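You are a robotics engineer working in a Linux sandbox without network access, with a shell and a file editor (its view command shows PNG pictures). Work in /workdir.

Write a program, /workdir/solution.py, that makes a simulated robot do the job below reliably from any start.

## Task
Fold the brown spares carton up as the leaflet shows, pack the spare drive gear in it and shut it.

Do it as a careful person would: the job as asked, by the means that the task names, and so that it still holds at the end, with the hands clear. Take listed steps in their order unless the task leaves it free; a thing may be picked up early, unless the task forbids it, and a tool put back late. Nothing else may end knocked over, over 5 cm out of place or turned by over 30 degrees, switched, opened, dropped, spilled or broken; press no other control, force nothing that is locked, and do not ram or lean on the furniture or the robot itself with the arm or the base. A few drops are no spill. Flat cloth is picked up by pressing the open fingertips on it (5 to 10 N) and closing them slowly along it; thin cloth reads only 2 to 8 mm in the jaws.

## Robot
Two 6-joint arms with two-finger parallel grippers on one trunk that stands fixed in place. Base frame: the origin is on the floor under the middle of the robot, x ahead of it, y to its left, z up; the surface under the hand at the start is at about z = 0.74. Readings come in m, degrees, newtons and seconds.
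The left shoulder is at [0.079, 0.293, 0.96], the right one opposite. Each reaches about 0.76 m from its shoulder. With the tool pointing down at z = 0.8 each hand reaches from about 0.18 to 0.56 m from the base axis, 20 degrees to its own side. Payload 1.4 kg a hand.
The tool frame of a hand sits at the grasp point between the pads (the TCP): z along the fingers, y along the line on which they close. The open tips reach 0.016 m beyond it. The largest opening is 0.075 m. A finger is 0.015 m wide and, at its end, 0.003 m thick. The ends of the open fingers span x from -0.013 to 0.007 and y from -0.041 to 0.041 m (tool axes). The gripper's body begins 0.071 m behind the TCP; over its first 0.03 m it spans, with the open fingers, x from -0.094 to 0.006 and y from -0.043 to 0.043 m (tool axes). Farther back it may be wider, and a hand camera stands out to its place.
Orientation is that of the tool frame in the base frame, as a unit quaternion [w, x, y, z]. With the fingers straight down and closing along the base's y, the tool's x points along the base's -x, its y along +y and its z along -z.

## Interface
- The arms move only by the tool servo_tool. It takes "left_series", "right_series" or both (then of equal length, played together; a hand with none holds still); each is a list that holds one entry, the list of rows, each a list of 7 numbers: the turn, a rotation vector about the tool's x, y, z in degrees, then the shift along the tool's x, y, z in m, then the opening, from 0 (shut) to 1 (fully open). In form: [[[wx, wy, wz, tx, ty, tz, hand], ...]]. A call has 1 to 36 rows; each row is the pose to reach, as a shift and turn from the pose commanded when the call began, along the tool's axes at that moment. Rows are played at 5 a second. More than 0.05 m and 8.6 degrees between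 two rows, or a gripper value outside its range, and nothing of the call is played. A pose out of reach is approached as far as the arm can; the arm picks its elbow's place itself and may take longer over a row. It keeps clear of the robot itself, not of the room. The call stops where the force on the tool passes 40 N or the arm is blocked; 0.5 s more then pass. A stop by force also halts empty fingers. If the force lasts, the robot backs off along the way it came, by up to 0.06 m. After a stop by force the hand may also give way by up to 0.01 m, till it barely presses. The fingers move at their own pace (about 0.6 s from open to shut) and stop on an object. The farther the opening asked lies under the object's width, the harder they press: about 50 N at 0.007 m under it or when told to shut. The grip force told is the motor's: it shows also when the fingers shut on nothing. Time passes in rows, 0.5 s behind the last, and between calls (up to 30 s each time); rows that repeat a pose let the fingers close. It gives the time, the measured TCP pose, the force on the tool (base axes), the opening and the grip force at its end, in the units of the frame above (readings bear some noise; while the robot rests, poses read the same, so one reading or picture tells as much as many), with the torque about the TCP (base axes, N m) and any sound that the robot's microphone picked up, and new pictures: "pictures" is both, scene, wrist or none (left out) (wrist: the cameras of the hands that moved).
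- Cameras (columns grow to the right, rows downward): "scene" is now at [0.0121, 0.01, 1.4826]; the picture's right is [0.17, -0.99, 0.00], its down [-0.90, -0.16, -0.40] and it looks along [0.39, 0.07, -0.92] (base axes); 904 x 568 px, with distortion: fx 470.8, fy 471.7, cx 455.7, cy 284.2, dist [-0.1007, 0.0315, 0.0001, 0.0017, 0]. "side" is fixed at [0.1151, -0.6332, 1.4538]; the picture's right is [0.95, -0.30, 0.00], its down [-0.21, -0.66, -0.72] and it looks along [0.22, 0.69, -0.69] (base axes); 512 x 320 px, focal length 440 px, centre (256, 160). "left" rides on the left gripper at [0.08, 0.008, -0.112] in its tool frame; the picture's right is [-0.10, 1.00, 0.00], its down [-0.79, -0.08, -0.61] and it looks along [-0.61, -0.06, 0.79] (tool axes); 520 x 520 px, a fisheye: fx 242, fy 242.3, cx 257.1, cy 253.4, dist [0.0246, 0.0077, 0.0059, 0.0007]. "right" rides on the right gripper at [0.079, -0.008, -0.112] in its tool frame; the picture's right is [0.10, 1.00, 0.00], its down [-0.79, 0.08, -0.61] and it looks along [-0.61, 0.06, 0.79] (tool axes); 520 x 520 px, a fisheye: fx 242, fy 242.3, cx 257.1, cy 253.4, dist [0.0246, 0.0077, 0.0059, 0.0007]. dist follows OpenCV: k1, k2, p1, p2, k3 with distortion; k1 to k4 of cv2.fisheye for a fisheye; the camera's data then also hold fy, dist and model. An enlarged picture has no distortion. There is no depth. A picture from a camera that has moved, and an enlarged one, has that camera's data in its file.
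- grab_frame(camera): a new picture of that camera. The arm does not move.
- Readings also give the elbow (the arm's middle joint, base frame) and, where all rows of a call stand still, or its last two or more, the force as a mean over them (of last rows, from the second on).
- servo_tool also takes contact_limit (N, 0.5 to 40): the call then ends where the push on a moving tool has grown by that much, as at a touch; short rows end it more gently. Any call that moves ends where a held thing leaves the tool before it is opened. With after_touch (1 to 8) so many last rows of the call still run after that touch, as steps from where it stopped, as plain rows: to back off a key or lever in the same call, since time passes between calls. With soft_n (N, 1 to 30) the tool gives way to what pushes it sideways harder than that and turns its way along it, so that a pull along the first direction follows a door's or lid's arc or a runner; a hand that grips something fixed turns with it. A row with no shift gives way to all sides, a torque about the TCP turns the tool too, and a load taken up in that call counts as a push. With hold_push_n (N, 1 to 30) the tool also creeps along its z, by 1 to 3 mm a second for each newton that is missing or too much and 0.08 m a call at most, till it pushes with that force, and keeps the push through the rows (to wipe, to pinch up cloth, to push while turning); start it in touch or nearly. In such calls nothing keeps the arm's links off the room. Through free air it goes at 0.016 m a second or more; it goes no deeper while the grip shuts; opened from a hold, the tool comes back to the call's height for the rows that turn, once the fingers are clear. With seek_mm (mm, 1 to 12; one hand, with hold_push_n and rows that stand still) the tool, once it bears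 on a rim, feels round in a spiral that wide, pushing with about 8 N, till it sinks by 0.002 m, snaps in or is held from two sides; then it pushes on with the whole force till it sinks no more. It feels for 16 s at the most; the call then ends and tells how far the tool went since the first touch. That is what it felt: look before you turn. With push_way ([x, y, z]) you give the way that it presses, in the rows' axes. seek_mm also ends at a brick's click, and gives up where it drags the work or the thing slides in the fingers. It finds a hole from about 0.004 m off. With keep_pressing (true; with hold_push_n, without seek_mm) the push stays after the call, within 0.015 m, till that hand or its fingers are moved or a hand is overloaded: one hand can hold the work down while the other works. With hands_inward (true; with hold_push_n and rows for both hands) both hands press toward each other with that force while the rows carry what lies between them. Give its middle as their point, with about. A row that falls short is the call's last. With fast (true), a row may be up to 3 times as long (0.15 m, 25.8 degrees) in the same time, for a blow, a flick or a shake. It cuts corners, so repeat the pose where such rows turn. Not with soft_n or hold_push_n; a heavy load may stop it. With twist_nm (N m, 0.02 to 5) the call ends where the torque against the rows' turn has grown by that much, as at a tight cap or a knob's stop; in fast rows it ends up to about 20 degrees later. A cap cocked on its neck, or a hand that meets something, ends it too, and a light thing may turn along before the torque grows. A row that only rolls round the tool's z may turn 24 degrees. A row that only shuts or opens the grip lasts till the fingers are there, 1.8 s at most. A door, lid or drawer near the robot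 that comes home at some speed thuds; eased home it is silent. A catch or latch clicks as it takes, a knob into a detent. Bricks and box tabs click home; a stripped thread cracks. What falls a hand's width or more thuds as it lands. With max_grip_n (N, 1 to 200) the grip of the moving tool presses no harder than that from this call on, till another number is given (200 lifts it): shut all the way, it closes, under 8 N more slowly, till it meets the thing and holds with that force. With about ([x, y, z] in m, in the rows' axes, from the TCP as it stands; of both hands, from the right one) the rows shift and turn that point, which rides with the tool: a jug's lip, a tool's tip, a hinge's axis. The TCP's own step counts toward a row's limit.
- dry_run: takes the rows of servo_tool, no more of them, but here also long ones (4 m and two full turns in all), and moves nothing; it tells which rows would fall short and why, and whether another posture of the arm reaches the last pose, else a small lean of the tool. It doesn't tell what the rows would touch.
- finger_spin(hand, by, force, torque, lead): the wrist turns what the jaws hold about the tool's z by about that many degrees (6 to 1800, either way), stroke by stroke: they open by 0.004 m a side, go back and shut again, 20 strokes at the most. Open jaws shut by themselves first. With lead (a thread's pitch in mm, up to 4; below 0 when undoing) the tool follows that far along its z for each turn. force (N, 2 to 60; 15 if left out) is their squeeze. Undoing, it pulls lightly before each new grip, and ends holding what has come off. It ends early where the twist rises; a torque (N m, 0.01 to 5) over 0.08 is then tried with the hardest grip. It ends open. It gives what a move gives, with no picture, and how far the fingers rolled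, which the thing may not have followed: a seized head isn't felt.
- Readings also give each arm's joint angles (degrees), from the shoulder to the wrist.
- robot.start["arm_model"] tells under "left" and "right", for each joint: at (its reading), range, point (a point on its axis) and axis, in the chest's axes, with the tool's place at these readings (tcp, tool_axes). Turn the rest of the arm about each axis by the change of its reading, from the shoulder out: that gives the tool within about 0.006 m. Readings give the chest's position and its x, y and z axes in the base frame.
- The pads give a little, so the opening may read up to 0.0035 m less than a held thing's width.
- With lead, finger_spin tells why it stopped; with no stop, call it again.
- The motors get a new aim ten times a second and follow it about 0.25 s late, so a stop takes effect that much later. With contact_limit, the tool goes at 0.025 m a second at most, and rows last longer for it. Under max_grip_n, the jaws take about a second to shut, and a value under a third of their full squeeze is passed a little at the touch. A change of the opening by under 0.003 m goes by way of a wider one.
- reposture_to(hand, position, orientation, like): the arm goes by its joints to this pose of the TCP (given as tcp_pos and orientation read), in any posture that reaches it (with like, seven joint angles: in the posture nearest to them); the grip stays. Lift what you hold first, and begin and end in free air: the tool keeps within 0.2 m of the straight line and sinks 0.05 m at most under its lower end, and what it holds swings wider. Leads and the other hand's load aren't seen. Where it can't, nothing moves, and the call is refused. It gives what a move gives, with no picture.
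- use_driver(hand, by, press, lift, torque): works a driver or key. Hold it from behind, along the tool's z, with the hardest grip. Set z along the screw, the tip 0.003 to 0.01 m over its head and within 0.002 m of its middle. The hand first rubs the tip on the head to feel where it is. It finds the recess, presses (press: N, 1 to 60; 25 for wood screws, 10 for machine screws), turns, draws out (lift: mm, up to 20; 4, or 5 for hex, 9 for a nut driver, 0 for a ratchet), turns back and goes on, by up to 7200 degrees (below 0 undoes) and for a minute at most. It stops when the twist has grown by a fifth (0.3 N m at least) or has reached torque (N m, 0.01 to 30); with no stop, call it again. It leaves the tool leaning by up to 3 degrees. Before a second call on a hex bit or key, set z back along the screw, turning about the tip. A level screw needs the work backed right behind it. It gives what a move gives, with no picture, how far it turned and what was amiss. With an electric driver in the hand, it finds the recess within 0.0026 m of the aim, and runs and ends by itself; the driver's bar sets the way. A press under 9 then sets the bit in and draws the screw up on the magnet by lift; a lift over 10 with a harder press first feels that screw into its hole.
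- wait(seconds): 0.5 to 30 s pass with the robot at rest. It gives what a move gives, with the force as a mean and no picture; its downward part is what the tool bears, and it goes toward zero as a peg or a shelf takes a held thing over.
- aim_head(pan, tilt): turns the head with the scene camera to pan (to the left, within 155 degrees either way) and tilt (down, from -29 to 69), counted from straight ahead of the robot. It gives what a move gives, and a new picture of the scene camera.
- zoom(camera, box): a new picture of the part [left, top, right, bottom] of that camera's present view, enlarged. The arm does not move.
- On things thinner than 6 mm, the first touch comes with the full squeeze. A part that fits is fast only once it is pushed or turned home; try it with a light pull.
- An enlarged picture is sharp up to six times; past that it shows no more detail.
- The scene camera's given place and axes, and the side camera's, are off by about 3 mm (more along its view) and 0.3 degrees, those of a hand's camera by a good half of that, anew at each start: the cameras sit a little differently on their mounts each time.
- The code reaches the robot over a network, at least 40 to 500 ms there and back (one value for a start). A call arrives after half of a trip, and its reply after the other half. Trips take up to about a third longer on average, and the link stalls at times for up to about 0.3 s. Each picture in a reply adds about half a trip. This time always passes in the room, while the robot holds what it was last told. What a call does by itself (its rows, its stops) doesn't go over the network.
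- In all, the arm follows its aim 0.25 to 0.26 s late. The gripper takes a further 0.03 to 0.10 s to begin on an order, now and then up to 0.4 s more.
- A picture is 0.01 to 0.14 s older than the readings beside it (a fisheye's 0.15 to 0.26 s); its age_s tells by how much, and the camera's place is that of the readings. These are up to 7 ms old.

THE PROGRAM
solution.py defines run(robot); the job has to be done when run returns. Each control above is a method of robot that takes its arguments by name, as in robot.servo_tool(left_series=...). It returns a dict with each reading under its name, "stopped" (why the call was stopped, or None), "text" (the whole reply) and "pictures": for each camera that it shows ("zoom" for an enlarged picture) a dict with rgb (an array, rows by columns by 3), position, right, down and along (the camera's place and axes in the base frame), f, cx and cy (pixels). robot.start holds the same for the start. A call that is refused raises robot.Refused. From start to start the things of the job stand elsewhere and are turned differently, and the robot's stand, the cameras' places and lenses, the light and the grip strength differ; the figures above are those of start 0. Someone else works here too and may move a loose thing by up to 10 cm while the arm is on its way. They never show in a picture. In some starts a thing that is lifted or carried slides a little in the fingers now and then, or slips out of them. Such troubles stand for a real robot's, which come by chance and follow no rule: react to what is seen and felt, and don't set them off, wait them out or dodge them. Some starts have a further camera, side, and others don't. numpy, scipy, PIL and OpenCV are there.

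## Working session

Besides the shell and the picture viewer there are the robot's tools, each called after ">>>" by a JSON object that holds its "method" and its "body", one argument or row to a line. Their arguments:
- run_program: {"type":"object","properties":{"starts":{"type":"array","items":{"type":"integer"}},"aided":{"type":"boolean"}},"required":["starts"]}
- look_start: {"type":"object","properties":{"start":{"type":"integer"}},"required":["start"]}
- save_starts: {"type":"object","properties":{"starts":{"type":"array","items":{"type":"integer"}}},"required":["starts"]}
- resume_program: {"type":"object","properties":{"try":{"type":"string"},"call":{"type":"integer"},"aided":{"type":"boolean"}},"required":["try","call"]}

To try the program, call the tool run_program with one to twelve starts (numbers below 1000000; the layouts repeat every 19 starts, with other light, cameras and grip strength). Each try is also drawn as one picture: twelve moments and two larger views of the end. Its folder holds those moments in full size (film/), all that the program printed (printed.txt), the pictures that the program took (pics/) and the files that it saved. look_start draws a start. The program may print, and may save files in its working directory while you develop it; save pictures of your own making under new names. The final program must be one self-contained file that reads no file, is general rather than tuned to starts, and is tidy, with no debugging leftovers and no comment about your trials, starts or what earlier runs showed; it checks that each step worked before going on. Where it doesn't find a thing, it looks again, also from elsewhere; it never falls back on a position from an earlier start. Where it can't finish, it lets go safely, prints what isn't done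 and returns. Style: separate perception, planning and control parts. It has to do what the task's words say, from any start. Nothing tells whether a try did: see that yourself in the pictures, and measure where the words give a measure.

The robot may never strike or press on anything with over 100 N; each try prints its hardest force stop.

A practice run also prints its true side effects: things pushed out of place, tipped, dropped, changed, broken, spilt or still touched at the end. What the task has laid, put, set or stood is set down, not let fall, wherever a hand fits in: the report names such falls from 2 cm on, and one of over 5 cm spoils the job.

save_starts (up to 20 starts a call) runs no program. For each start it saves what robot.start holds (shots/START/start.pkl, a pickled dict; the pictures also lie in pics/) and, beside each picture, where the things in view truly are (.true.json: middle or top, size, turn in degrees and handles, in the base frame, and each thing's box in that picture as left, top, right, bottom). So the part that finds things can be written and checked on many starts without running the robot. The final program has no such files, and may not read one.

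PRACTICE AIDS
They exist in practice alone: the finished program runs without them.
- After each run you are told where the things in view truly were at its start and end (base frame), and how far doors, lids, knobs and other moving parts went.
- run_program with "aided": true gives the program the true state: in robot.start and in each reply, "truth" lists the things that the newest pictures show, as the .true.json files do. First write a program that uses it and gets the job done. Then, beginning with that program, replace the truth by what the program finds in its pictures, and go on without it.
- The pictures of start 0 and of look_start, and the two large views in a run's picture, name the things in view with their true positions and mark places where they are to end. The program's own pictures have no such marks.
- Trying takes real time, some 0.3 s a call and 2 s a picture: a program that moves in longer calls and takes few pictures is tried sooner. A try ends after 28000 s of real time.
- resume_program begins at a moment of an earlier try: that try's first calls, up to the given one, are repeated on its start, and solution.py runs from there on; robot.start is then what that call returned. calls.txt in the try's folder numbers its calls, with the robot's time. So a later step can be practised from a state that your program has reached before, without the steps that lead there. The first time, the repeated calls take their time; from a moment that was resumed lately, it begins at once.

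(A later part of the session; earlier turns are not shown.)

>>> {"method": "run_program", "body": {
  "starts": [0,3,4,11,13,15,16,18],
  "aided": true
}}

```text
start 0: the program ran to its end; ended at 564 s after 241 calls; force stops 0; side effects: none; picture: runs/054_start0/film.png
truly, at the start (base frame, m): brown spares carton middle [0.26, -0.002, 0.741], turned -152.0 degrees; spare drive gear middle [0.468, 0.241, 0.759], turned 99.0 degrees; brown spares carton inside top [0.261, -0.004, 0.743], turned -152.0 degrees; brown spares carton left front ear middle [0.31, 0.124, 0.741], turned to -0.0 degrees (shut 90.0, open 0.0); brown spares carton back wall middle [0.302, -0.081, 0.741], turned to -0.0 degrees (shut 90.0, open 0.0); brown spares carton left side middle [0.352, 0.047, 0.741], turned to -0.0 degrees (shut 90.0, open 0.0); brown spares carton right back ear middle [0.21, -0.129, 0.741], turned to 0.0 degrees (shut 90.0, open 0.0); brown spares carton right side middle [0.168, -0.052, 0.741], turned to -0.0 degrees (shut 90.0, open 0.0); brown spares carton lid middle [0.342, -0.155, 0.741], turned to -0.0 degrees (shut 90.0, open 0.0); brown spares carton wall top middle [0.203, 0.104, 0.741], turned to -0.0 degrees (shut 90.0, open 0.0); brown spares carton inner wall middle [0.189, 0.13, 0.741], turned to -0.0 degrees (shut 90.0, open 0.0); brown spares carton front wall middle [0.218, 0.076, 0.741], turned to -0.0 degrees (shut 90.0, open 0.0); brown spares carton right lid wing middle [0.263, -0.201, 0.741], turned to 0.0 degrees (shut 90.0, open 0.0); brown spares carton left back ear middle [0.393, -0.03, 0.741], turned to 0.0 degrees (shut 90.0, open 0.0); brown spares carton left lid wing middle [0.425, -0.114, 0.741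], turned to 0.0 degrees (shut 90.0, open 0.0); brown spares carton right front ear middle [0.127, 0.026, 0.741], turned to -0.0 degrees (shut 90.0, open 0.0)
truly, at the end (base frame, m): brown spares carton middle [0.365, -0.046, 0.741], turned 177.0 degrees; spare drive gear middle [0.468, 0.241, 0.759], turned 99.0 degrees; brown spares carton inside top [0.365, -0.048, 0.743], turned 177.0 degrees; brown spares carton inner wall middle [0.368, 0.025, 0.802], turned to 70.9 degrees (shut 90.0, open 0.0); brown spares carton wall top middle [0.369, 0.05, 0.788], turned to 34.2 degrees (shut 90.0, open 0.0); brown spares carton left front ear middle [0.419, 0.012, 0.773], turned to 86.1 degrees (shut 90.0, open 0.0); brown spares carton left side middle [0.445, -0.05, 0.769], turned to 82.4 degrees (shut 90.0, open 0.0); brown spares carton right front ear middle [0.318, 0.017, 0.772], turned to 85.5 degrees (shut 90.0, open 0.0); brown spares carton front wall middle [0.369, 0.033, 0.763], turned to 52.0 degrees (shut 90.0, open 0.0); brown spares carton left back ear middle [0.413, -0.109, 0.773], turned to 84.7 degrees (shut 90.0, open 0.0); brown spares carton right side middle [0.286, -0.042, 0.769], turned to 84.3 degrees (shut 90.0, open 0.0); brown spares carton right back ear middle [0.312, -0.104, 0.772], turned to 85.5 degrees (shut 90.0, open 0.0); brown spares carton back wall middle [0.361, -0.135, 0.742], turned to 0.0 degrees (shut 90.0, open 0.0); brown spares carton lid middle [0.357, -0.219, 0.742], turned to -0.0 degrees (shut 90.0, open 0.0); brown spares carton left lid wing middle [0.449, -0.226, 0.742], turned to 0.2 degrees (shut 90.0, open 0.0); carton leaflet middle [0.627, -0.143, 0.873], turned -94.0 degrees
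truly, parts that move: brown spares carton left front ear turns from 90 (shut) to 0 (open) degrees: -0 at the start, -9.8 to 145.9 on the way, 86.1 at the end; brown spares carton back wall turns from 90 (shut) to 0 (open) degrees: -0 at the start, -0.9 to 0.9 on the way, 0 at the end; brown spares carton left side turns from 90 (shut) to 0 (open) degrees: -0 at the start, -0 to 139.4 on the way, 82.4 at the end; brown spares carton right back ear turns from 90 (shut) to 0 (open) degrees: 0 at the start, -18 to 145.8 on the way, 85.5 at the end; brown spares carton right side turns from 90 (shut) to 0 (open) degrees: -0 at the start, -0 to 142.8 on the way, 84.3 at the end; brown spares carton lid turns from 90 (shut) to 0 (open) degrees: -0 at the start, -0.3 to 0.6 on the way, -0 at the end; brown spares carton wall top turns from 90 (shut) to 0 (open) degrees: -0 at the start, -1 to 60.3 on the way, 34.2 at the end; brown spares carton inner wall turns from 90 (shut) to 0 (open) degrees: -0 at the start, -0 to 123.1 on the way, 70.9 at the end
241 FAILED OutOfReach('a hand fell short of where it is needed')
end 241 563.8

start 3: the program ran to its end; ended at 990 s after 403 calls; force stops 1, the hardest at 40 N; side effects: none; picture: runs/054_start3/film.png
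truly, at the start (base frame, m): brown spares carton middle [0.375, -0.249, 0.741], turned 142.0 degrees; spare drive gear middle [0.483, -0.01, 0.759], turned 154.0 degrees; brown spares carton inside top [0.374, -0.25, 0.743], turned 142.0 degrees; brown spares carton back wall middle [0.321, -0.319, 0.741], turned to -0.0 degrees (shut 90.0, open 0.0); brown spares carton lid middle [0.269, -0.386, 0.741], turned to -0.0 degrees (shut 90.0, open 0.0); brown spares carton right back ear middle [0.24, -0.254, 0.741], turned to 0.0 degrees (shut 90.0, open 0.0); brown spares carton right lid wing middle [0.195, -0.332, 0.741], turned to 0.0 degrees (shut 90.0, open 0.0); brown spares carton left back ear middle [0.404, -0.381, 0.741], turned to 0.0 degrees (shut 90.0, open 0.0); brown spares carton left lid wing middle [0.341, -0.444, 0.741], turned to 0.0 degrees (shut 90.0, open 0.0); brown spares carton lid flap middle [0.221, -0.448, 0.741], turned to -0.0 degrees (shut 90.0, open 0.0); brown spares carton right side middle [0.293, -0.185, 0.741], turned to -0.0 degrees (shut 90.0, open 0.0); brown spares carton left side middle [0.458, -0.312, 0.741], turned to -0.0 degrees (shut 90.0, open 0.0); brown spares carton front wall middle [0.43, -0.178, 0.741], turned to -0.0 degrees (shut 90.0, open 0.0); brown spares carton right front ear middle [0.347, -0.116, 0.741], turned to -0.0 degrees (shut 90.0, open 0.0); brown spares carton left front ear middle [0.511, -0.243, 0.741], turned to -0.0 degrees (shut 90.0, open 0.0); brown spares carton wall top middle [0.449, -0.153, 0.741], turned to -0.0 degrees (shut 90.0, open 0.0)
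truly, at the end (base frame, m): brown spares carton middle [0.338, 0.021, 0.741], turned -179.0 degrees; spare drive gear middle [0.341, 0.016, 0.762], turned -172.0 degrees; brown spares carton inside top [0.338, 0.019, 0.743], turned -179.0 degrees; brown spares carton wall top middle [0.337, 0.079, 0.796], turned to 91.6 degrees (shut 90.0, open 0.0); brown spares carton right front ear middle [0.29, 0.079, 0.769], turned to 89.6 degrees (shut 90.0, open 0.0); brown spares carton front wall middle [0.337, 0.083, 0.769], turned to 89.5 degrees (shut 90.0, open 0.0); brown spares carton inner wall middle [0.337, 0.076, 0.769], turned to 88.8 degrees (shut 90.0, open 0.0); brown spares carton lid flap middle [0.337, 0.071, 0.773], turned to 86.2 degrees (shut 90.0, open 0.0); brown spares carton left front ear middle [0.385, 0.08, 0.769], turned to 89.6 degrees (shut 90.0, open 0.0); brown spares carton right back ear middle [0.291, -0.038, 0.769], turned to 89.5 degrees (shut 90.0, open 0.0); brown spares carton back wall middle [0.339, -0.042, 0.769], turned to 87.7 degrees (shut 90.0, open 0.0); pinion shaft middle [0.385, 0.817, 0.78], turned -90.0 degrees; brown spares carton left back ear middle [0.386, -0.037, 0.769], turned to 89.5 degrees (shut 90.0, open 0.0); brown spares carton right side middle [0.261, 0.02, 0.769], turned to 89.4 degrees (shut 90.0, open 0.0); brown spares carton right lid wing middle [0.266, 0.015, 0.776], turned to 89.5 degrees (shut 90.0, open 0.0); brown spares carton lid middle [0.338, 0.014, 0.796], turned to 92.4 degrees (shut 90.0, open 0.0)
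truly, parts that move: brown spares carton back wall turns from 90 (shut) to 0 (open) degrees: -0 at the start, -1.6 to 90.4 on the way, 87.7 at the end; brown spares carton lid turns from 90 (shut) to 0 (open) degrees: -0 at the start, -0.2 to 92.4 on the way, 92.4 at the end; brown spares carton right back ear turns from 90 (shut) to 0 (open) degrees: 0 at the start, -15.7 to 145.3 on the way, 89.5 at the end; brown spares carton right lid wing turns from 90 (shut) to 0 (open) degrees: 0 at the start, 0 to 151.9 on the way, 89.5 at the end; brown spares carton left back ear turns from 90 (shut) to 0 (open) degrees: 0 at the start, -14.4 to 144.8 on the way, 89.5 at the end; brown spares carton left lid wing turns from 90 (shut) to 0 (open) degrees: 0 at the start, 0 to 150.5 on the way, 88.6 at the end; brown spares carton lid flap turns from 90 (shut) to 0 (open) degrees: -0 at the start, -34.9 to 114.4 on the way, 86.2 at the end; brown spares carton right side turns from 90 (shut) to 0 (open) degrees: -0 at the start, -0 to 142.1 on the way, 89.4 at the end
end 403 990.4

start 4: the program ran to its end; ended at 551 s after 241 calls; force stops 0; side effects: none; picture: runs/054_start4/film.png
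truly, at the start (base frame, m): brown spares carton middle [0.289, -0.092, 0.741], turned 165.0 degrees; spare drive gear middle [0.236, 0.158, 0.759], turned -142.0 degrees; brown spares carton inside top [0.288, -0.094, 0.743], turned 165.0 degrees; brown spares carton back wall middle [0.266, -0.178, 0.741], turned to -0.0 degrees (shut 90.0, open 0.0); brown spares carton left back ear middle [0.367, -0.203, 0.741], turned to 0.0 degrees (shut 90.0, open 0.0); brown spares carton left side middle [0.389, -0.118, 0.741], turned to -0.0 degrees (shut 90.0, open 0.0); brown spares carton lid middle [0.245, -0.26, 0.741], turned to -0.0 degrees (shut 90.0, open 0.0); brown spares carton left lid wing middle [0.334, -0.285, 0.741], turned to 0.0 degrees (shut 90.0, open 0.0); brown spares carton right back ear middle [0.166, -0.151, 0.741], turned to 0.0 degrees (shut 90.0, open 0.0); brown spares carton right front ear middle [0.21, 0.019, 0.741], turned to -0.0 degrees (shut 90.0, open 0.0); brown spares carton inner wall middle [0.326, 0.054, 0.741], turned to -0.0 degrees (shut 90.0, open 0.0); brown spares carton right side middle [0.188, -0.066, 0.741], turned to -0.0 degrees (shut 90.0, open 0.0); brown spares carton wall top middle [0.319, 0.024, 0.741], turned to -0.0 degrees (shut 90.0, open 0.0); brown spares carton front wall middle [0.311, -0.006, 0.741], turned to -0.0 degrees (shut 90.0, open 0.0); brown spares carton left front ear middle [0.411, -0.033, 0.741], turned to -0.0 degrees (shut 90.0, open 0.0); brown spares carton right lid wing middle [0.155, -0.239, 0.741], turned to 0.0 degrees (shut 90.0, open 0.0)
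truly, at the end (base frame, m): brown spares carton middle [0.36, -0.036, 0.742], turned -178.0 degrees; spare drive gear middle [0.486, 0.315, 0.759], turned -75.0 degrees; brown spares carton inside top [0.36, -0.038, 0.743], turned -178.0 degrees; brown spares carton right front ear middle [0.308, 0.022, 0.771], turned to 85.5 degrees (shut 90.0, open 0.0); brown spares carton front wall middle [0.357, 0.042, 0.763], turned to 52.0 degrees (shut 90.0, open 0.0); brown spares carton inner wall middle [0.357, 0.034, 0.802], turned to 71.0 degrees (shut 90.0, open 0.0); brown spares carton wall top middle [0.356, 0.059, 0.788], turned to 33.7 degrees (shut 90.0, open 0.0); brown spares carton left front ear middle [0.409, 0.026, 0.773], turned to 86.0 degrees (shut 90.0, open 0.0); brown spares carton right side middle [0.282, -0.04, 0.769], turned to 85.6 degrees (shut 90.0, open 0.0); brown spares carton left side middle [0.44, -0.033, 0.769], turned to 82.6 degrees (shut 90.0, open 0.0); brown spares carton right back ear middle [0.313, -0.099, 0.771], turned to 85.4 degrees (shut 90.0, open 0.0); brown spares carton left back ear middle [0.414, -0.095, 0.773], turned to 84.7 degrees (shut 90.0, open 0.0); brown spares carton back wall middle [0.364, -0.126, 0.742], turned to -0.0 degrees (shut 90.0, open 0.0); carton leaflet middle [0.593, -0.02, 0.873], turned -89.0 degrees; brown spares carton lid middle [0.367, -0.21, 0.741], turned to -0.0 degrees (shut 90.0, open 0.0); brown spares carton right lid wing middle [0.276, -0.216, 0.742], turned to 0.3 degrees (shut 90.0, open 0.0)
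truly, parts that move: brown spares carton back wall turns from 90 (shut) to 0 (open) degrees: -0 at the start, -2.1 to 0.7 on the way, -0 at the end; brown spares carton left back ear turns from 90 (shut) to 0 (open) degrees: 0 at the start, -9.9 to 144.7 on the way, 84.7 at the end; brown spares carton left side turns from 90 (shut) to 0 (open) degrees: -0 at the start, -0 to 139.5 on the way, 82.6 at the end; brown spares carton lid turns from 90 (shut) to 0 (open) degrees: -0 at the start, -0.3 to 1.5 on the way, -0 at the end; brown spares carton left lid wing turns from 90 (shut) to 0 (open) degrees: 0 at the start, 0 to 0.2 on the way, 0.2 at the end; brown spares carton right back ear turns from 90 (shut) to 0 (open) degrees: 0 at the start, -23.1 to 145.8 on the way, 85.4 at the end; brown spares carton right front ear turns from 90 (shut) to 0 (open) degrees: -0 at the start, -23.1 to 145.1 on the way, 85.5 at the end; brown spares carton inner wall turns from 90 (shut) to 0 (open) degrees: -0 at the start, -0 to 125.3 on the way, 71 at the end
241 FAILED OutOfReach('a hand fell short of where it is needed')
end 241 551.2

start 11: the program ran to its end; ended at 892 s after 358 calls; force stops 1, the hardest at 40 N; side effects: none; picture: runs/054_start11/film.png
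truly, at the start (base frame, m): brown spares carton middle [0.333, -0.169, 0.741], turned -174.0 degrees; spare drive gear middle [0.332, 0.069, 0.759], turned 55.0 degrees; brown spares carton inside top [0.333, -0.171, 0.743], turned -174.0 degrees; brown spares carton right back ear middle [0.238, -0.267, 0.741], turned to 0.0 degrees (shut 90.0, open 0.0); brown spares carton back wall middle [0.342, -0.258, 0.741], turned to -0.0 degrees (shut 90.0, open 0.0); brown spares carton right lid wing middle [0.259, -0.354, 0.741], turned to 0.0 degrees (shut 90.0, open 0.0); brown spares carton lid middle [0.35, -0.342, 0.741], turned to -0.0 degrees (shut 90.0, open 0.0); brown spares carton right side middle [0.229, -0.18, 0.741], turned to -0.0 degrees (shut 90.0, open 0.0); brown spares carton left back ear middle [0.445, -0.246, 0.741], turned to 0.0 degrees (shut 90.0, open 0.0); brown spares carton left lid wing middle [0.442, -0.335, 0.741], turned to 0.0 degrees (shut 90.0, open 0.0); brown spares carton lid flap middle [0.358, -0.42, 0.741], turned to -0.0 degrees (shut 90.0, open 0.0); brown spares carton left side middle [0.436, -0.159, 0.741], turned to -0.0 degrees (shut 90.0, open 0.0); brown spares carton right front ear middle [0.22, -0.093, 0.741], turned to -0.0 degrees (shut 90.0, open 0.0); brown spares carton front wall middle [0.324, -0.08, 0.741], turned to -0.0 degrees (shut 90.0, open 0.0); brown spares carton wall top middle [0.32, -0.05, 0.741], turned to -0.0 degrees (shut 90.0, open 0.0); brown spares carton left front ear middle [0.427, -0.071, 0.741], turned to -0.0 degrees (shut 90.0, open 0.0)
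truly, at the end (base frame, m): brown spares carton middle [0.338, 0.023, 0.741], turned -179.0 degrees; spare drive gear middle [0.341, 0.019, 0.762], turned 93.0 degrees; brown spares carton inside top [0.338, 0.021, 0.743], turned -179.0 degrees; brown spares carton wall top middle [0.337, 0.081, 0.796], turned to 91.8 degrees (shut 90.0, open 0.0); brown spares carton right front ear middle [0.289, 0.08, 0.769], turned to 89.6 degrees (shut 90.0, open 0.0); brown spares carton front wall middle [0.337, 0.084, 0.769], turned to 89.5 degrees (shut 90.0, open 0.0); brown spares carton inner wall middle [0.337, 0.078, 0.769], turned to 88.6 degrees (shut 90.0, open 0.0); brown spares carton lid flap middle [0.337, 0.073, 0.773], turned to 86.1 degrees (shut 90.0, open 0.0); brown spares carton left front ear middle [0.384, 0.082, 0.769], turned to 89.6 degrees (shut 90.0, open 0.0); carton leaflet middle [0.666, -0.294, 0.873], turned -107.0 degrees; brown spares carton right back ear middle [0.292, -0.037, 0.769], turned to 89.5 degrees (shut 90.0, open 0.0); brown spares carton back wall middle [0.339, -0.04, 0.769], turned to 87.7 degrees (shut 90.0, open 0.0); brown spares carton right side middle [0.261, 0.021, 0.769], turned to 89.4 degrees (shut 90.0, open 0.0); brown spares carton right lid wing middle [0.266, 0.016, 0.776], turned to 88.5 degrees (shut 90.0, open 0.0); brown spares carton left back ear middle [0.387, -0.035, 0.769], turned to 89.5 degrees (shut 90.0, open 0.0); brown spares carton lid middle [0.338, 0.015, 0.796], turned to 92.5 degrees (shut 90.0, open 0.0)
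truly, parts that move: brown spares carton right back ear turns from 90 (shut) to 0 (open) degrees: 0 at the start, -14.1 to 145.6 on the way, 89.5 at the end; brown spares carton back wall turns from 90 (shut) to 0 (open) degrees: -0 at the start, -2.4 to 90.4 on the way, 87.7 at the end; brown spares carton right lid wing turns from 90 (shut) to 0 (open) degrees: 0 at the start, -0.4 to 150.3 on the way, 88.5 at the end; brown spares carton lid turns from 90 (shut) to 0 (open) degrees: -0 at the start, -0.3 to 92.5 on the way, 92.5 at the end; brown spares carton right side turns from 90 (shut) to 0 (open) degrees: -0 at the start, -0 to 141.5 on the way, 89.4 at the end; brown spares carton left back ear turns from 90 (shut) to 0 (open) degrees: 0 at the start, -5.6 to 144.9 on the way, 89.5 at the end; brown spares carton left lid wing turns from 90 (shut) to 0 (open) degrees: 0 at the start, 0 to 150.6 on the way, 88.6 at the end; brown spares carton lid flap turns from 90 (shut) to 0 (open) degrees: -0 at the start, -33.4 to 110.6 on the way, 86.1 at the end
end 358 892.2

start 13: the program ran to its end; ended at 1076 s after 380 calls; force stops 1, the hardest at 45 N; side effects: none; picture: runs/054_start13/film.png
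truly, at the start (base frame, m): brown spares carton middle [0.319, -0.048, 0.741], turned -177.0 degrees; spare drive gear middle [0.301, 0.349, 0.759], turned 88.0 degrees; brown spares carton inside top [0.319, -0.05, 0.743], turned -177.0 degrees; brown spares carton right side middle [0.215, -0.054, 0.741], turned to -0.0 degrees (shut 90.0, open 0.0); brown spares carton back wall middle [0.323, -0.137, 0.741], turned to -0.0 degrees (shut 90.0, open 0.0); brown spares carton right back ear middle [0.22, -0.141, 0.741], turned to 0.0 degrees (shut 90.0, open 0.0); brown spares carton front wall middle [0.314, 0.041, 0.741], turned to -0.0 degrees (shut 90.0, open 0.0); brown spares carton right front ear middle [0.211, 0.034, 0.741], turned to -0.0 degrees (shut 90.0, open 0.0); brown spares carton wall top middle [0.313, 0.072, 0.741], turned to -0.0 degrees (shut 90.0, open 0.0); brown spares carton inner wall middle [0.311, 0.102, 0.741], turned to -0.0 degrees (shut 90.0, open 0.0); brown spares carton left side middle [0.423, -0.043, 0.741], turned to -0.0 degrees (shut 90.0, open 0.0); brown spares carton lid middle [0.328, -0.221, 0.741], turned to -0.0 degrees (shut 90.0, open 0.0); brown spares carton left back ear middle [0.427, -0.13, 0.741], turned to 0.0 degrees (shut 90.0, open 0.0); brown spares carton right lid wing middle [0.236, -0.229, 0.741], turned to 0.0 degrees (shut 90.0, open 0.0); brown spares carton left front ear middle [0.418, 0.045, 0.741], turned to -0.0 degrees (shut 90.0, open 0.0); brown spares carton left lid wing middle [0.42, -0.219, 0.741], turned to 0.0 degrees (shut 90.0, open 0.0)
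truly, at the end (base frame, m): brown spares carton middle [0.349, 0.063, 0.741], turned -180.0 degrees; spare drive gear middle [0.351, 0.059, 0.762], turned 11.0 degrees; brown spares carton inside top [0.349, 0.062, 0.743], turned -180.0 degrees; brown spares carton lid flap middle [0.349, -0.135, 0.843], turned to 63.0 degrees (shut 90.0, open 0.0); brown spares carton wall top middle [0.349, 0.122, 0.797], turned to 86.4 degrees (shut 90.0, open 0.0); brown spares carton right front ear middle [0.301, 0.122, 0.769], turned to 89.6 degrees (shut 90.0, open 0.0); brown spares carton front wall middle [0.349, 0.125, 0.769], turned to 89.5 degrees (shut 90.0, open 0.0); brown spares carton inner wall middle [0.349, 0.118, 0.77], turned to 92.8 degrees (shut 90.0, open 0.0); brown spares carton left front ear middle [0.396, 0.122, 0.769], turned to 89.6 degrees (shut 90.0, open 0.0); brown spares carton right lid wing middle [0.276, -0.086, 0.802], turned to 88.9 degrees (shut 90.0, open 0.0); brown spares carton lid middle [0.349, -0.097, 0.785], turned to 31.6 degrees (shut 90.0, open 0.0); brown spares carton left lid wing middle [0.425, -0.086, 0.801], turned to 76.5 degrees (shut 90.0, open 0.0); brown spares carton right side middle [0.272, 0.063, 0.769], turned to 89.1 degrees (shut 90.0, open 0.0); notepad middle [0.635, -0.52, 0.744], turned -86.0 degrees; brown spares carton left side middle [0.426, 0.063, 0.769], turned to 89.1 degrees (shut 90.0, open 0.0); brown spares carton back wall middle [0.349, -0.026, 0.745], turned to 7.7 degrees (shut 90.0, open 0.0)
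truly, parts that move: brown spares carton right side turns from 90 (shut) to 0 (open) degrees: -0 at the start, -0 to 145.7 on the way, 89.1 at the end; brown spares carton back wall turns from 90 (shut) to 0 (open) degrees: -0 at the start, -2.4 to 90.7 on the way, 7.7 at the end; brown spares carton right back ear turns from 90 (shut) to 0 (open) degrees: 0 at the start, -26 to 145.5 on the way, 86.1 at the end; brown spares carton front wall turns from 90 (shut) to 0 (open) degrees: -0 at the start, -2.3 to 90.5 on the way, 89.5 at the end; brown spares carton right front ear turns from 90 (shut) to 0 (open) degrees: -0 at the start, -26.1 to 145.2 on the way, 89.6 at the end; brown spares carton wall top turns from 90 (shut) to 0 (open) degrees: -0 at the start, -0.5 to 90.4 on the way, 86.4 at the end; brown spares carton inner wall turns from 90 (shut) to 0 (open) degrees: -0 at the start, -0 to 124.4 on the way, 92.8 at the end; brown spares carton left side turns from 90 (shut) to 0 (open) degrees: -0 at the start, -0 to 138.8 on the way, 89.1 at the end
380 FAILED Trouble('the lid does not stay shut')
end 380 1075.4

start 15: the program ran to its end; ended at 1002 s after 351 calls; force stops 0; side effects: none; picture: runs/054_start15/film.png
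truly, at the start (base frame, m): brown spares carton middle [0.251, -0.08, 0.741], turned 161.0 degrees; spare drive gear middle [0.507, 0.183, 0.759], turned -136.0 degrees; brown spares carton inside top [0.25, -0.082, 0.743], turned 161.0 degrees; brown spares carton left side middle [0.349, -0.114, 0.741], turned to -0.0 degrees (shut 90.0, open 0.0); brown spares carton left back ear middle [0.321, -0.197, 0.741], turned to 0.0 degrees (shut 90.0, open 0.0); brown spares carton back wall middle [0.222, -0.165, 0.741], turned to -0.0 degrees (shut 90.0, open 0.0); brown spares carton left front ear middle [0.377, -0.031, 0.741], turned to -0.0 degrees (shut 90.0, open 0.0); brown spares carton front wall middle [0.279, 0.004, 0.741], turned to -0.0 degrees (shut 90.0, open 0.0); brown spares carton left lid wing middle [0.282, -0.277, 0.741], turned to 0.0 degrees (shut 90.0, open 0.0); brown spares carton wall top middle [0.289, 0.033, 0.741], turned to -0.0 degrees (shut 90.0, open 0.0); brown spares carton lid middle [0.195, -0.245, 0.741], turned to -0.0 degrees (shut 90.0, open 0.0); brown spares carton right side middle [0.152, -0.047, 0.741], turned to -0.0 degrees (shut 90.0, open 0.0); brown spares carton right back ear middle [0.124, -0.13, 0.741], turned to 0.0 degrees (shut 90.0, open 0.0); brown spares carton inner wall middle [0.299, 0.062, 0.741], turned to -0.0 degrees (shut 90.0, open 0.0); brown spares carton right front ear middle [0.18, 0.036, 0.741], turned to -0.0 degrees (shut 90.0, open 0.0); brown spares carton lid flap middle [0.17, -0.32, 0.741], turned to -0.0 degrees (shut 90.0, open 0.0)
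truly, at the end (base frame, m): brown spares carton middle [0.342, 0.013, 0.741], turned 179.0 degrees; spare drive gear middle [0.345, 0.009, 0.762], turned -123.0 degrees; brown spares carton inside top [0.342, 0.012, 0.743], turned 179.0 degrees; brown spares carton wall top middle [0.343, 0.072, 0.796], turned to 90.0 degrees (shut 90.0, open 0.0); brown spares carton right front ear middle [0.295, 0.072, 0.769], turned to 89.6 degrees (shut 90.0, open 0.0); brown spares carton front wall middle [0.343, 0.075, 0.769], turned to 89.5 degrees (shut 90.0, open 0.0); brown spares carton inner wall middle [0.342, 0.068, 0.769], turned to 90.5 degrees (shut 90.0, open 0.0); brown spares carton lid flap middle [0.342, 0.064, 0.773], turned to 86.2 degrees (shut 90.0, open 0.0); brown spares carton left front ear middle [0.39, 0.071, 0.769], turned to 89.6 degrees (shut 90.0, open 0.0); carton leaflet middle [0.631, -0.299, 0.873], turned -110.0 degrees; brown spares carton right back ear middle [0.293, -0.045, 0.769], turned to 89.5 degrees (shut 90.0, open 0.0); brown spares carton back wall middle [0.341, -0.049, 0.769], turned to 87.7 degrees (shut 90.0, open 0.0); brown spares carton right side middle [0.265, 0.014, 0.769], turned to 89.3 degrees (shut 90.0, open 0.0); brown spares carton right lid wing middle [0.269, 0.01, 0.776], turned to 89.0 degrees (shut 90.0, open 0.0); brown spares carton lid middle [0.342, 0.006, 0.796], turned to 92.3 degrees (shut 90.0, open 0.0); brown spares carton left back ear middle [0.388, -0.046, 0.769], turned to 89.5 degrees (shut 90.0, open 0.0)
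truly, parts that move: brown spares carton left side turns from 90 (shut) to 0 (open) degrees: -0 at the start, -0 to 139.8 on the way, 89.3 at the end; brown spares carton left back ear turns from 90 (shut) to 0 (open) degrees: 0 at the start, -10.5 to 145.8 on the way, 89.5 at the end; brown spares carton back wall turns from 90 (shut) to 0 (open) degrees: -0 at the start, -1 to 90.4 on the way, 87.7 at the end; brown spares carton left front ear turns from 90 (shut) to 0 (open) degrees: -0 at the start, -10.5 to 145.9 on the way, 89.6 at the end; brown spares carton front wall turns from 90 (shut) to 0 (open) degrees: -0 at the start, -4.1 to 90.5 on the way, 89.5 at the end; brown spares carton left lid wing turns from 90 (shut) to 0 (open) degrees: 0 at the start, 0 to 150.3 on the way, 88.6 at the end; brown spares carton wall top turns from 90 (shut) to 0 (open) degrees: -0 at the start, -0.4 to 90 on the way, 90 at the end; brown spares carton lid turns from 90 (shut) to 0 (open) degrees: -0 at the start, -0.3 to 92.3 on the way, 92.3 at the end
end 351 1001.9

start 16: the program ran to its end; ended at 1024 s after 403 calls; force stops 0; side effects: none; picture: runs/054_start16/film.png
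truly, at the start (base frame, m): brown spares carton middle [0.395, -0.248, 0.741], turned 28.0 degrees; spare drive gear middle [0.25, 0.044, 0.759], turned 21.0 degrees; brown spares carton inside top [0.394, -0.246, 0.743], turned 28.0 degrees; brown spares carton lid flap middle [0.275, -0.026, 0.741], turned to -0.0 degrees (shut 90.0, open 0.0); brown spares carton left front ear middle [0.345, -0.374, 0.741], turned to -0.0 degrees (shut 90.0, open 0.0); brown spares carton left side middle [0.303, -0.297, 0.741], turned to -0.0 degrees (shut 90.0, open 0.0); brown spares carton lid middle [0.312, -0.095, 0.741], turned to -0.0 degrees (shut 90.0, open 0.0); brown spares carton left lid wing middle [0.23, -0.137, 0.741], turned to 0.0 degrees (shut 90.0, open 0.0); brown spares carton right lid wing middle [0.392, -0.049, 0.741], turned to 0.0 degrees (shut 90.0, open 0.0); brown spares carton front wall middle [0.437, -0.326, 0.741], turned to -0.0 degrees (shut 90.0, open 0.0); brown spares carton wall top middle [0.452, -0.353, 0.741], turned to -0.0 degrees (shut 90.0, open 0.0); brown spares carton left back ear middle [0.262, -0.22, 0.741], turned to 0.0 degrees (shut 90.0, open 0.0); brown spares carton inner wall middle [0.467, -0.38, 0.741], turned to -0.0 degrees (shut 90.0, open 0.0); brown spares carton back wall middle [0.352, -0.169, 0.741], turned to -0.0 degrees (shut 90.0, open 0.0); brown spares carton right back ear middle [0.445, -0.121, 0.741], turned to 0.0 degrees (shut 90.0, open 0.0); brown spares carton right front ear middle [0.528, -0.275, 0.741], turned to -0.0 degrees (shut 90.0, open 0.0)
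truly, at the end (base frame, m): brown spares carton middle [0.329, -0.041, 0.741], turned 0.0 degrees; spare drive gear middle [0.329, -0.036, 0.762], turned 8.0 degrees; brown spares carton inside top [0.329, -0.039, 0.743], turned 0.0 degrees; brown spares carton wall top middle [0.329, -0.1, 0.796], turned to 90.0 degrees (shut 90.0, open 0.0); brown spares carton left front ear middle [0.282, -0.1, 0.769], turned to 89.6 degrees (shut 90.0, open 0.0); brown spares carton front wall middle [0.329, -0.103, 0.769], turned to 89.5 degrees (shut 90.0, open 0.0); brown spares carton inner wall middle [0.329, -0.096, 0.769], turned to 90.3 degrees (shut 90.0, open 0.0); brown spares carton lid flap middle [0.329, -0.092, 0.773], turned to 86.4 degrees (shut 90.0, open 0.0); brown spares carton right front ear middle [0.377, -0.099, 0.769], turned to 89.6 degrees (shut 90.0, open 0.0); brown spares carton left side middle [0.252, -0.041, 0.769], turned to 89.3 degrees (shut 90.0, open 0.0); brown spares carton left lid wing middle [0.257, -0.037, 0.776], turned to 88.5 degrees (shut 90.0, open 0.0); brown spares carton lid middle [0.329, -0.034, 0.796], turned to 92.4 degrees (shut 90.0, open 0.0); brown spares carton right side middle [0.406, -0.041, 0.769], turned to 89.3 degrees (shut 90.0, open 0.0); brown spares carton right lid wing middle [0.402, -0.037, 0.776], turned to 88.3 degrees (shut 90.0, open 0.0); brown spares carton left back ear middle [0.282, 0.017, 0.769], turned to 89.5 degrees (shut 90.0, open 0.0); brown spares carton back wall middle [0.329, 0.022, 0.769], turned to 87.7 degrees (shut 90.0, open 0.0)
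truly, parts that move: brown spares carton lid flap turns from 90 (shut) to 0 (open) degrees: -0 at the start, -34 to 123.9 on the way, 86.4 at the end; brown spares carton left front ear turns from 90 (shut) to 0 (open) degrees: -0 at the start, -22.1 to 145.4 on the way, 89.6 at the end; brown spares carton left side turns from 90 (shut) to 0 (open) degrees: -0 at the start, -0 to 144.3 on the way, 89.3 at the end; brown spares carton lid turns from 90 (shut) to 0 (open) degrees: -0 at the start, -2.9 to 92.4 on the way, 92.4 at the end; brown spares carton left lid wing turns from 90 (shut) to 0 (open) degrees: 0 at the start, 0 to 150.4 on the way, 88.5 at the end; brown spares carton right lid wing turns from 90 (shut) to 0 (open) degrees: 0 at the start, 0 to 149.7 on the way, 88.3 at the end; brown spares carton front wall turns from 90 (shut) to 0 (open) degrees: -0 at the start, -1.3 to 90.5 on the way, 89.5 at the end; brown spares carton wall top turns from 90 (shut) to 0 (open) degrees: -0 at the start, -1.6 to 90.2 on the way, 90 at the end
end 403 1023.6

start 18: the program ran to its end; ended at 1026 s after 390 calls; force stops 0; side effects: none; picture: runs/054_start18/film.png
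truly, at the start (base frame, m): brown spares carton middle [0.304, -0.043, 0.741], turned 147.0 degrees; spare drive gear middle [0.536, 0.06, 0.759], turned -103.0 degrees; brown spares carton inside top [0.303, -0.044, 0.743], turned 147.0 degrees; brown spares carton right front ear middle [0.264, 0.087, 0.741], turned to -0.0 degrees (shut 90.0, open 0.0); brown spares carton inner wall middle [0.385, 0.084, 0.741], turned to -0.0 degrees (shut 90.0, open 0.0); brown spares carton wall top middle [0.369, 0.058, 0.741], turned to -0.0 degrees (shut 90.0, open 0.0); brown spares carton front wall middle [0.352, 0.032, 0.741], turned to -0.0 degrees (shut 90.0, open 0.0); brown spares carton right side middle [0.217, 0.013, 0.741], turned to -0.0 degrees (shut 90.0, open 0.0); brown spares carton left back ear middle [0.345, -0.173, 0.741], turned to 0.0 degrees (shut 90.0, open 0.0); brown spares carton back wall middle [0.256, -0.118, 0.741], turned to -0.0 degrees (shut 90.0, open 0.0); brown spares carton left lid wing middle [0.287, -0.241, 0.741], turned to 0.0 degrees (shut 90.0, open 0.0); brown spares carton left front ear middle [0.439, -0.025, 0.741], turned to -0.0 degrees (shut 90.0, open 0.0); brown spares carton lid middle [0.211, -0.189, 0.741], turned to -0.0 degrees (shut 90.0, open 0.0); brown spares carton left side middle [0.392, -0.099, 0.741], turned to -0.0 degrees (shut 90.0, open 0.0); brown spares carton lid flap middle [0.168, -0.256, 0.741], turned to -0.0 degrees (shut 90.0, open 0.0); brown spares carton right back ear middle [0.169, -0.061, 0.741], turned to 0.0 degrees (shut 90.0, open 0.0)
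truly, at the end (base frame, m): brown spares carton middle [0.337, 0.028, 0.741], turned -178.0 degrees; spare drive gear middle [0.335, 0.032, 0.762], turned -73.0 degrees; brown spares carton inside top [0.337, 0.026, 0.743], turned -178.0 degrees; brown spares carton wall top middle [0.334, 0.086, 0.797], turned to 87.7 degrees (shut 90.0, open 0.0); brown spares carton front wall middle [0.334, 0.09, 0.769], turned to 89.5 degrees (shut 90.0, open 0.0); brown spares carton right front ear middle [0.287, 0.084, 0.769], turned to 89.6 degrees (shut 90.0, open 0.0); brown spares carton inner wall middle [0.335, 0.082, 0.769], turned to 91.5 degrees (shut 90.0, open 0.0); brown spares carton lid middle [0.341, -0.073, 0.819], turned to 77.8 degrees (shut 90.0, open 0.0); brown spares carton left front ear middle [0.382, 0.088, 0.769], turned to 89.6 degrees (shut 90.0, open 0.0); brown spares carton right lid wing middle [0.268, -0.056, 0.818], turned to 89.0 degrees (shut 90.0, open 0.0); brown spares carton lid flap middle [0.34, -0.04, 0.881], turned to 60.7 degrees (shut 90.0, open 0.0); brown spares carton back wall middle [0.341, -0.059, 0.752], turned to 23.6 degrees (shut 90.0, open 0.0); brown spares carton left lid wing middle [0.413, -0.05, 0.818], turned to 88.2 degrees (shut 90.0, open 0.0); brown spares carton right side middle [0.26, 0.024, 0.769], turned to 89.0 degrees (shut 90.0, open 0.0); brown spares carton right back ear middle [0.291, -0.026, 0.769], turned to 103.6 degrees (shut 90.0, open 0.0); brown spares carton left side middle [0.414, 0.031, 0.769], turned to 89.0 degrees (shut 90.0, open 0.0)
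truly, parts that move: brown spares carton right front ear turns from 90 (shut) to 0 (open) degrees: -0 at the start, -17.4 to 145.1 on the way, 89.6 at the end; brown spares carton inner wall turns from 90 (shut) to 0 (open) degrees: -0 at the start, -0 to 126.2 on the way, 91.5 at the end; brown spares carton wall top turns from 90 (shut) to 0 (open) degrees: -0 at the start, -0.9 to 91.7 on the way, 87.7 at the end; brown spares carton front wall turns from 90 (shut) to 0 (open) degrees: -0 at the start, -1.7 to 90.5 on the way, 89.5 at the end; brown spares carton right side turns from 90 (shut) to 0 (open) degrees: -0 at the start, -0 to 142.6 on the way, 89 at the end; brown spares carton left back ear turns from 90 (shut) to 0 (open) degrees: 0 at the start, -10.3 to 172 on the way, 165.9 at the end; brown spares carton back wall turns from 90 (shut) to 0 (open) degrees: -0 at the start, -1.1 to 90.5 on the way, 23.6 at the end; brown spares carton left lid wing turns from 90 (shut) to 0 (open) degrees: 0 at the start, 0 to 149.2 on the way, 88.2 at the end
390 FAILED Trouble('the lid does not stay shut')
end 390 1025.2
```

```bash
cd /workdir; for s in 0 4 3; do echo == $s; awk '/after folding the back ears/{f=1} f{print} /after raising the front wall/{exit}' runs/054_start$s/trace.txt | grep -v worked | sed 's/\[.stopped.*//' | cut -c1-230; done
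```

```text
== 0
[189] CHECKPOINT after folding the back ears in call 189 t 461.7 | LFE=86 RFE=86 LBE=85 RBE=86 LS=82 RS=85 FW=-1 @=(343, 3, 742, 181, 0)
[192] touch left -0.1 5.0 |
[194] shut 51.8 53.0 [ 2.  -0.7 23.3] | RFE=85 FW=0 IW=1 @=(342, 7, 742, 181, 0)
[195] tilted 49.8 [ 0.9  1.6 21.3] | LFE=88 WT=2 IW=33
[198] seen [342.   -0.2 179.7] 0.97 IW~14 | LFE=86 LS=83 RS=84 WT=0 IW=14 @=(341, 4, 742, 181, 0)
[201] touch left -0.3 5.3 |
[203] shut 52.0 51.5 [ 0.1 -0.7 24.8] | WT=-1 @=(341, 9, 742, 181, 0)
[204] tilted 49.4 [ 4.5 -1.7 20.6] | LFE=90 WT=2 IW=46
[207] seen [340.2   1.9 179.5] 0.95 IW~21 | LFE=86 WT=0 IW=22 @=(339, 6, 742, 181, 0)
[209] held tip [ 5.6 17.3 -0.1] off [-1.2  3.7 -0.7] F [-0.5  8.1 29. ] w 0.0 | LS=82 @=(339, 13, 741, 181, 0)
[210] seen [339.8   8.5 179.5] 0.77  |
[214] stood tip [ 14.6 -84.8  68.2] off [-0.8  5.  -1.2] F [-2.7  1.6  1.2] w 64.3 | LFE=89 RFE=89 FW=85 WT=11 IW=78 @=(339, 14, 741, 181, 0)
[228] pressed -60.9 tip [-53.5 -52.6  56.4] off [-0.3  3.2 -1. ] F [-4.4 -1.3 30.6] w 0.0 0 | LS=88 RS=88 FW=90 WT=60 IW=119 @=(353, -42, 741, 181, 0)
  NOTE 231 None ['right hand out of reach, approached as far as the arm can: row 2 (row 2: the arm would meet the other arm; short by 0.006 m and 0.0 degrees)']
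[232] TROUBLE a hand fell short of where it is needed ['roll_front_wall:1796', 'press_tabs:1808', 'hold:1559', 'move:828', 'play:2053', 'play:810', 'cut_short:823'] | LFE=86 RFE=86 LS=83 RS=85 FW=59 WT=34 IW=75 @=(353, -40, 741, 1
  NOTE 233 None ['left hand out of reach, approached as far as the arm can: row 5 (row 5: the arm would meet the other arm; short by 0.027 m and 0.0 degrees)']
  NOTE 234 None ['left hand out of reach, approached as far as the arm can: row 5 (row 5: the arm would meet the other arm; short by 0.027 m and 0.0 degrees)']
  NOTE 235 None ['left hand out of reach, approached as far as the arm can: row 5 (row 5: the arm would meet the other arm; short by 0.027 m and 6.0 degrees)']
  NOTE 236 None ['left hand out of reach, approached as far as the arm can: row 5 (row 5: the arm would meet the other arm; short by 0.03 m and 6.0 degrees)']
  NOTE 237 None ['left hand out of reach, approached as far as the arm can: row 5 (row 5: the arm would meet the other arm; short by 0.029 m and 0.0 degrees)']
  NOTE 239 None ['right hand out of reach, approached as far as the arm can: row 6 (row 6: the arm would meet the other arm; short by 0.006 m and 0.0 degrees)']
  NOTE 241 None ['left hand out of reach, approached as far as the arm can: row 1 (row 1: the arm would meet the other arm; short by 0.025 m and 3.0 degrees)']
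[241] FAILED OutOfReach('a hand fell short of where it is needed') ['run:2068', 'front_wall:1825', 'observe:1473', 'park:850', 'swing:833', 'play:2053', 'play:810', 'cut_short:823'] | LFE=86 RFE=86 LBE=85 RBE=86 LS=82 RS=84 FW=52 
== 4
[193] CHECKPOINT after folding the back ears in call 193 t 458.3 | LFE=86 RFE=86 LBE=85 RBE=86 LS=82 RS=86 FW=-1 @=(352, 12, 742, 182, 0)
[196] touch left 0.2 5.3 |
[198] shut 51.2 53.0 [ 1.8 -2.5 24.5] | RFE=85 IW=1 @=(351, 16, 742, 182, 0)
[199] tilted 49.4 [ 1.8  0.9 19.4] | LFE=87 FW=0 WT=2 IW=33
[202] seen [345.2   1.3 180. ] 0.96 IW~14 | LFE=86 LS=83 WT=0 IW=14 @=(351, 13, 741, 182, 0)
[205] touch left -0.0 6.4 |
[207] shut 50.2 51.5 [ 0.4  0.3 26.2] | WT=-2 @=(350, 17, 742, 182, 0)
[208] tilted 48.6 [ 1.7  2.3 20.8] | LFE=88 WT=1 IW=46
[211] seen [343.1   2.5 180. ] 0.95 IW~20 | LFE=86 WT=0 IW=22 @=(348, 14, 742, 182, 0)
[213] held tip [ 5.1 17.3 -0.4] off [-1.8  3.6 -1. ] F [ 0.9  8.8 29.3] w 0.0 | LS=82 RS=85 @=(348, 21, 741, 182, 0)
[214] seen [342.7   9.9 179.9] 0.76  |
[218] stood tip [ 14.2 -84.1  67.9] off [-1.   5.6 -1.3] F [-1.4  1.8  2.1] w 64.2 | LFE=89 RFE=89 FW=85 WT=11 IW=77 @=(348, 22, 741, 182, 0)
  NOTE 232 None ['right hand out of reach, approached as far as the arm can: row 1 (row 1: the arm would meet the other arm; short by 0.028 m and 0.0 degrees)']
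  NOTE 233 None ['left hand out of reach, approached as far as the arm can: row 6 (row 6: the arm would meet the other arm; short by 0.023 m and 0.0 degrees)']
[233] TROUBLE a hand fell short of where it is needed ['roll_front_wall:1798', 'open_wide:872', 'move:828', 'play:2053', 'play:810', 'cut_short:823'] | LFE=86 RFE=86 RBE=85 LS=83 RS=86 FW=56 WT=34 IW=71 @=(361, -33, 741, 182, 0)
  NOTE 234 None ['left hand out of reach, approached as far as the arm can: row 5 (row 5: the arm would meet the other arm; short by 0.027 m and 0.0 degrees)']
  NOTE 235 None ['left hand out of reach, approached as far as the arm can: row 5 (row 5: the arm would meet the other arm; short by 0.025 m and 0.0 degrees)']
  NOTE 236 None ['left hand out of reach, approached as far as the arm can: row 5 (row 5: the arm would meet the other arm; short by 0.027 m and 6.0 degrees)']
  NOTE 237 None ['left hand out of reach, approached as far as the arm can: row 5 (row 5: the arm would meet the other arm; short by 0.029 m and 6.0 degrees)']
  NOTE 238 None ['left hand out of reach, approached as far as the arm can: row 5 (row 5: the arm would meet the other arm; short by 0.028 m and 0.0 degrees)']
  NOTE 241 stopped in row 1 (left hand): the arm was blocked (hand on the other arm); the commanded pose is now the measured one ['left hand out of reach, approached as far as the arm can: row 1 (row 1: the arm would meet the othe
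[241] FAILED OutOfReach('a hand fell short of where it is needed') ['run:2068', 'front_wall:1825', 'observe:1473', 'park:850', 'swing:833', 'play:2053', 'play:810', 'cut_short:823'] | LFE=86 RFE=86 LBE=85 RBE=85 LS=83 RS=86 FW=52 
== 3
[205] CHECKPOINT after folding the back ears in call 205 t 487.1 | LFE=86 RFE=86 LBE=85 RBE=86 LS=84 RS=84 FW=-1 @=(344, 2, 742, 181, 0)
[209] touch left 0.5 11.1 |
[211] shut 53.4 53.0 [ 0.9  0.4 25.4] | RFE=85 IW=1 @=(344, 5, 742, 181, 0)
[212] tilted 49.6 [ 0.6  3.  16.3] | LFE=87 FW=0 WT=4 IW=30
[215] seen [341.3  -1.4 180.6] 0.98 IW~12 | LFE=86 WT=0 IW=12 @=(342, 0, 742, 181, 0)
[218] touch left 0.3 7.6 | @=(342, -1, 742, 181, 0)
[220] shut 53.7 51.9 [ 3.   0.8 24.2] | RBE=85 FW=-1 WT=-1 @=(342, 4, 742, 181, 0)
[221] tilted 49.3 [ 1.4  0.1 16. ] | FW=0 WT=3 IW=38
[224] seen [340.5  -1.9 180.5] 0.97 IW~16 | WT=0 IW=17 @=(342, 0, 742, 181, 0)
[228] touch left -0.2 8.6 |
[230] shut 56.1 51.0 [ 0.9  0.6 24.2] | @=(342, 3, 742, 181, 0)
[231] tilted 50.7 [ 0.2  0.7 18.3] | LFE=88 WT=3 IW=43
[234] seen [339.8  -2.2 180.1] 0.96 IW~19 | LFE=86 RS=83 WT=0 IW=21 @=(341, 0, 742, 180, 0)
  NOTE 236 stopped in row 9 (right hand): the force on the tool passed its limit at 40 N (the readings are from after the stop); the commanded pose is now the measured one 
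[236] TROUBLE a move was cut short ['roll_front_wall:1782', 'hold:1559', 'move:828', 'play:2053', 'play:810', 'cut_short:824'] | @=(341, 7, 741, 180, 0)
[242] seen [341.3   3.8 180.3] 0.96 FW~2 WT~2 IW~16 | IW=20 @=(342, 6, 741, 180, 0)
[245] touch left 0.1 3.7 | @=(342, 6, 742, 180, 0)
[247] shut 53.7 51.1 [ 1.7 -1.1 25. ] | @=(342, 9, 742, 180, 0)
[248] tilted 46.9 [ 1.9  0.  15.9] | WT=3 IW=50 @=(342, 8, 742, 180, 0)
[251] seen [340.6   1.8 180. ] 0.96 IW~20 | WT=0 IW=26 @=(341, 4, 742, 180, 0)
[253] held tip [ 5.  18.   0.1] off [-1.7  4.3 -0.6] F [-0.3  8.5 28.3] w 0.0 | @=(341, 10, 741, 180, 0)
[254] seen [340.8   8.3 180.1] 0.75  |
[258] stood tip [  5.6 -85.5  69.1] off [ 0.1  4.5 -0.4] F [-1.   2.5  1.6] w 64.3 | LFE=88 RFE=88 LS=83 FW=84 WT=11 IW=78 @=(341, 11, 741, 180, 0)
  NOTE 262 stopped in row 2 (left hand): the held thing left the tool; the commanded pose is now the measured one 
  NOTE 263 stopped in row 2 (left hand): the held thing left the tool; the commanded pose is now the measured one 
  NOTE 265 stopped in row 2 (left hand): the held thing left the tool; the commanded pose is now the measured one 
  NOTE 276 None ['heard: click, click']
[276] pressed -57.8 tip [-51.1 -50.4  54.7] off [ 2.3  1.9 -2.8] F [ 1.4  0.6 27.5] w 1.0 2 | LBE=84 LS=89 RS=89 WT=82 IW=99 @=(353, -46, 741, 181, 0)
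[282] seen [354.  -51.1 180.3] 0.96 FW~90 WT~83 IW~97 | WT=80 @=(353, -46, 742, 181, 0)
[285] seating tip [  1.6 -50.3  53.8] off [ 3.4  0.2 -2.8] F [-0.4  0.9 24.3] w 0.0 2 | WT=90 IW=90
[288] seen [354.3 -48.9 180.2] 0.91  | WT=89
[289] CHECKPOINT after raising the front wall and rolling it over call 289 t 661.9 | LFE=90 RFE=90 LBE=84 RBE=85 LS=89 RS=89 FW=90 WT=89 IW=90 @=(353, -46, 742, 181, 0)
```

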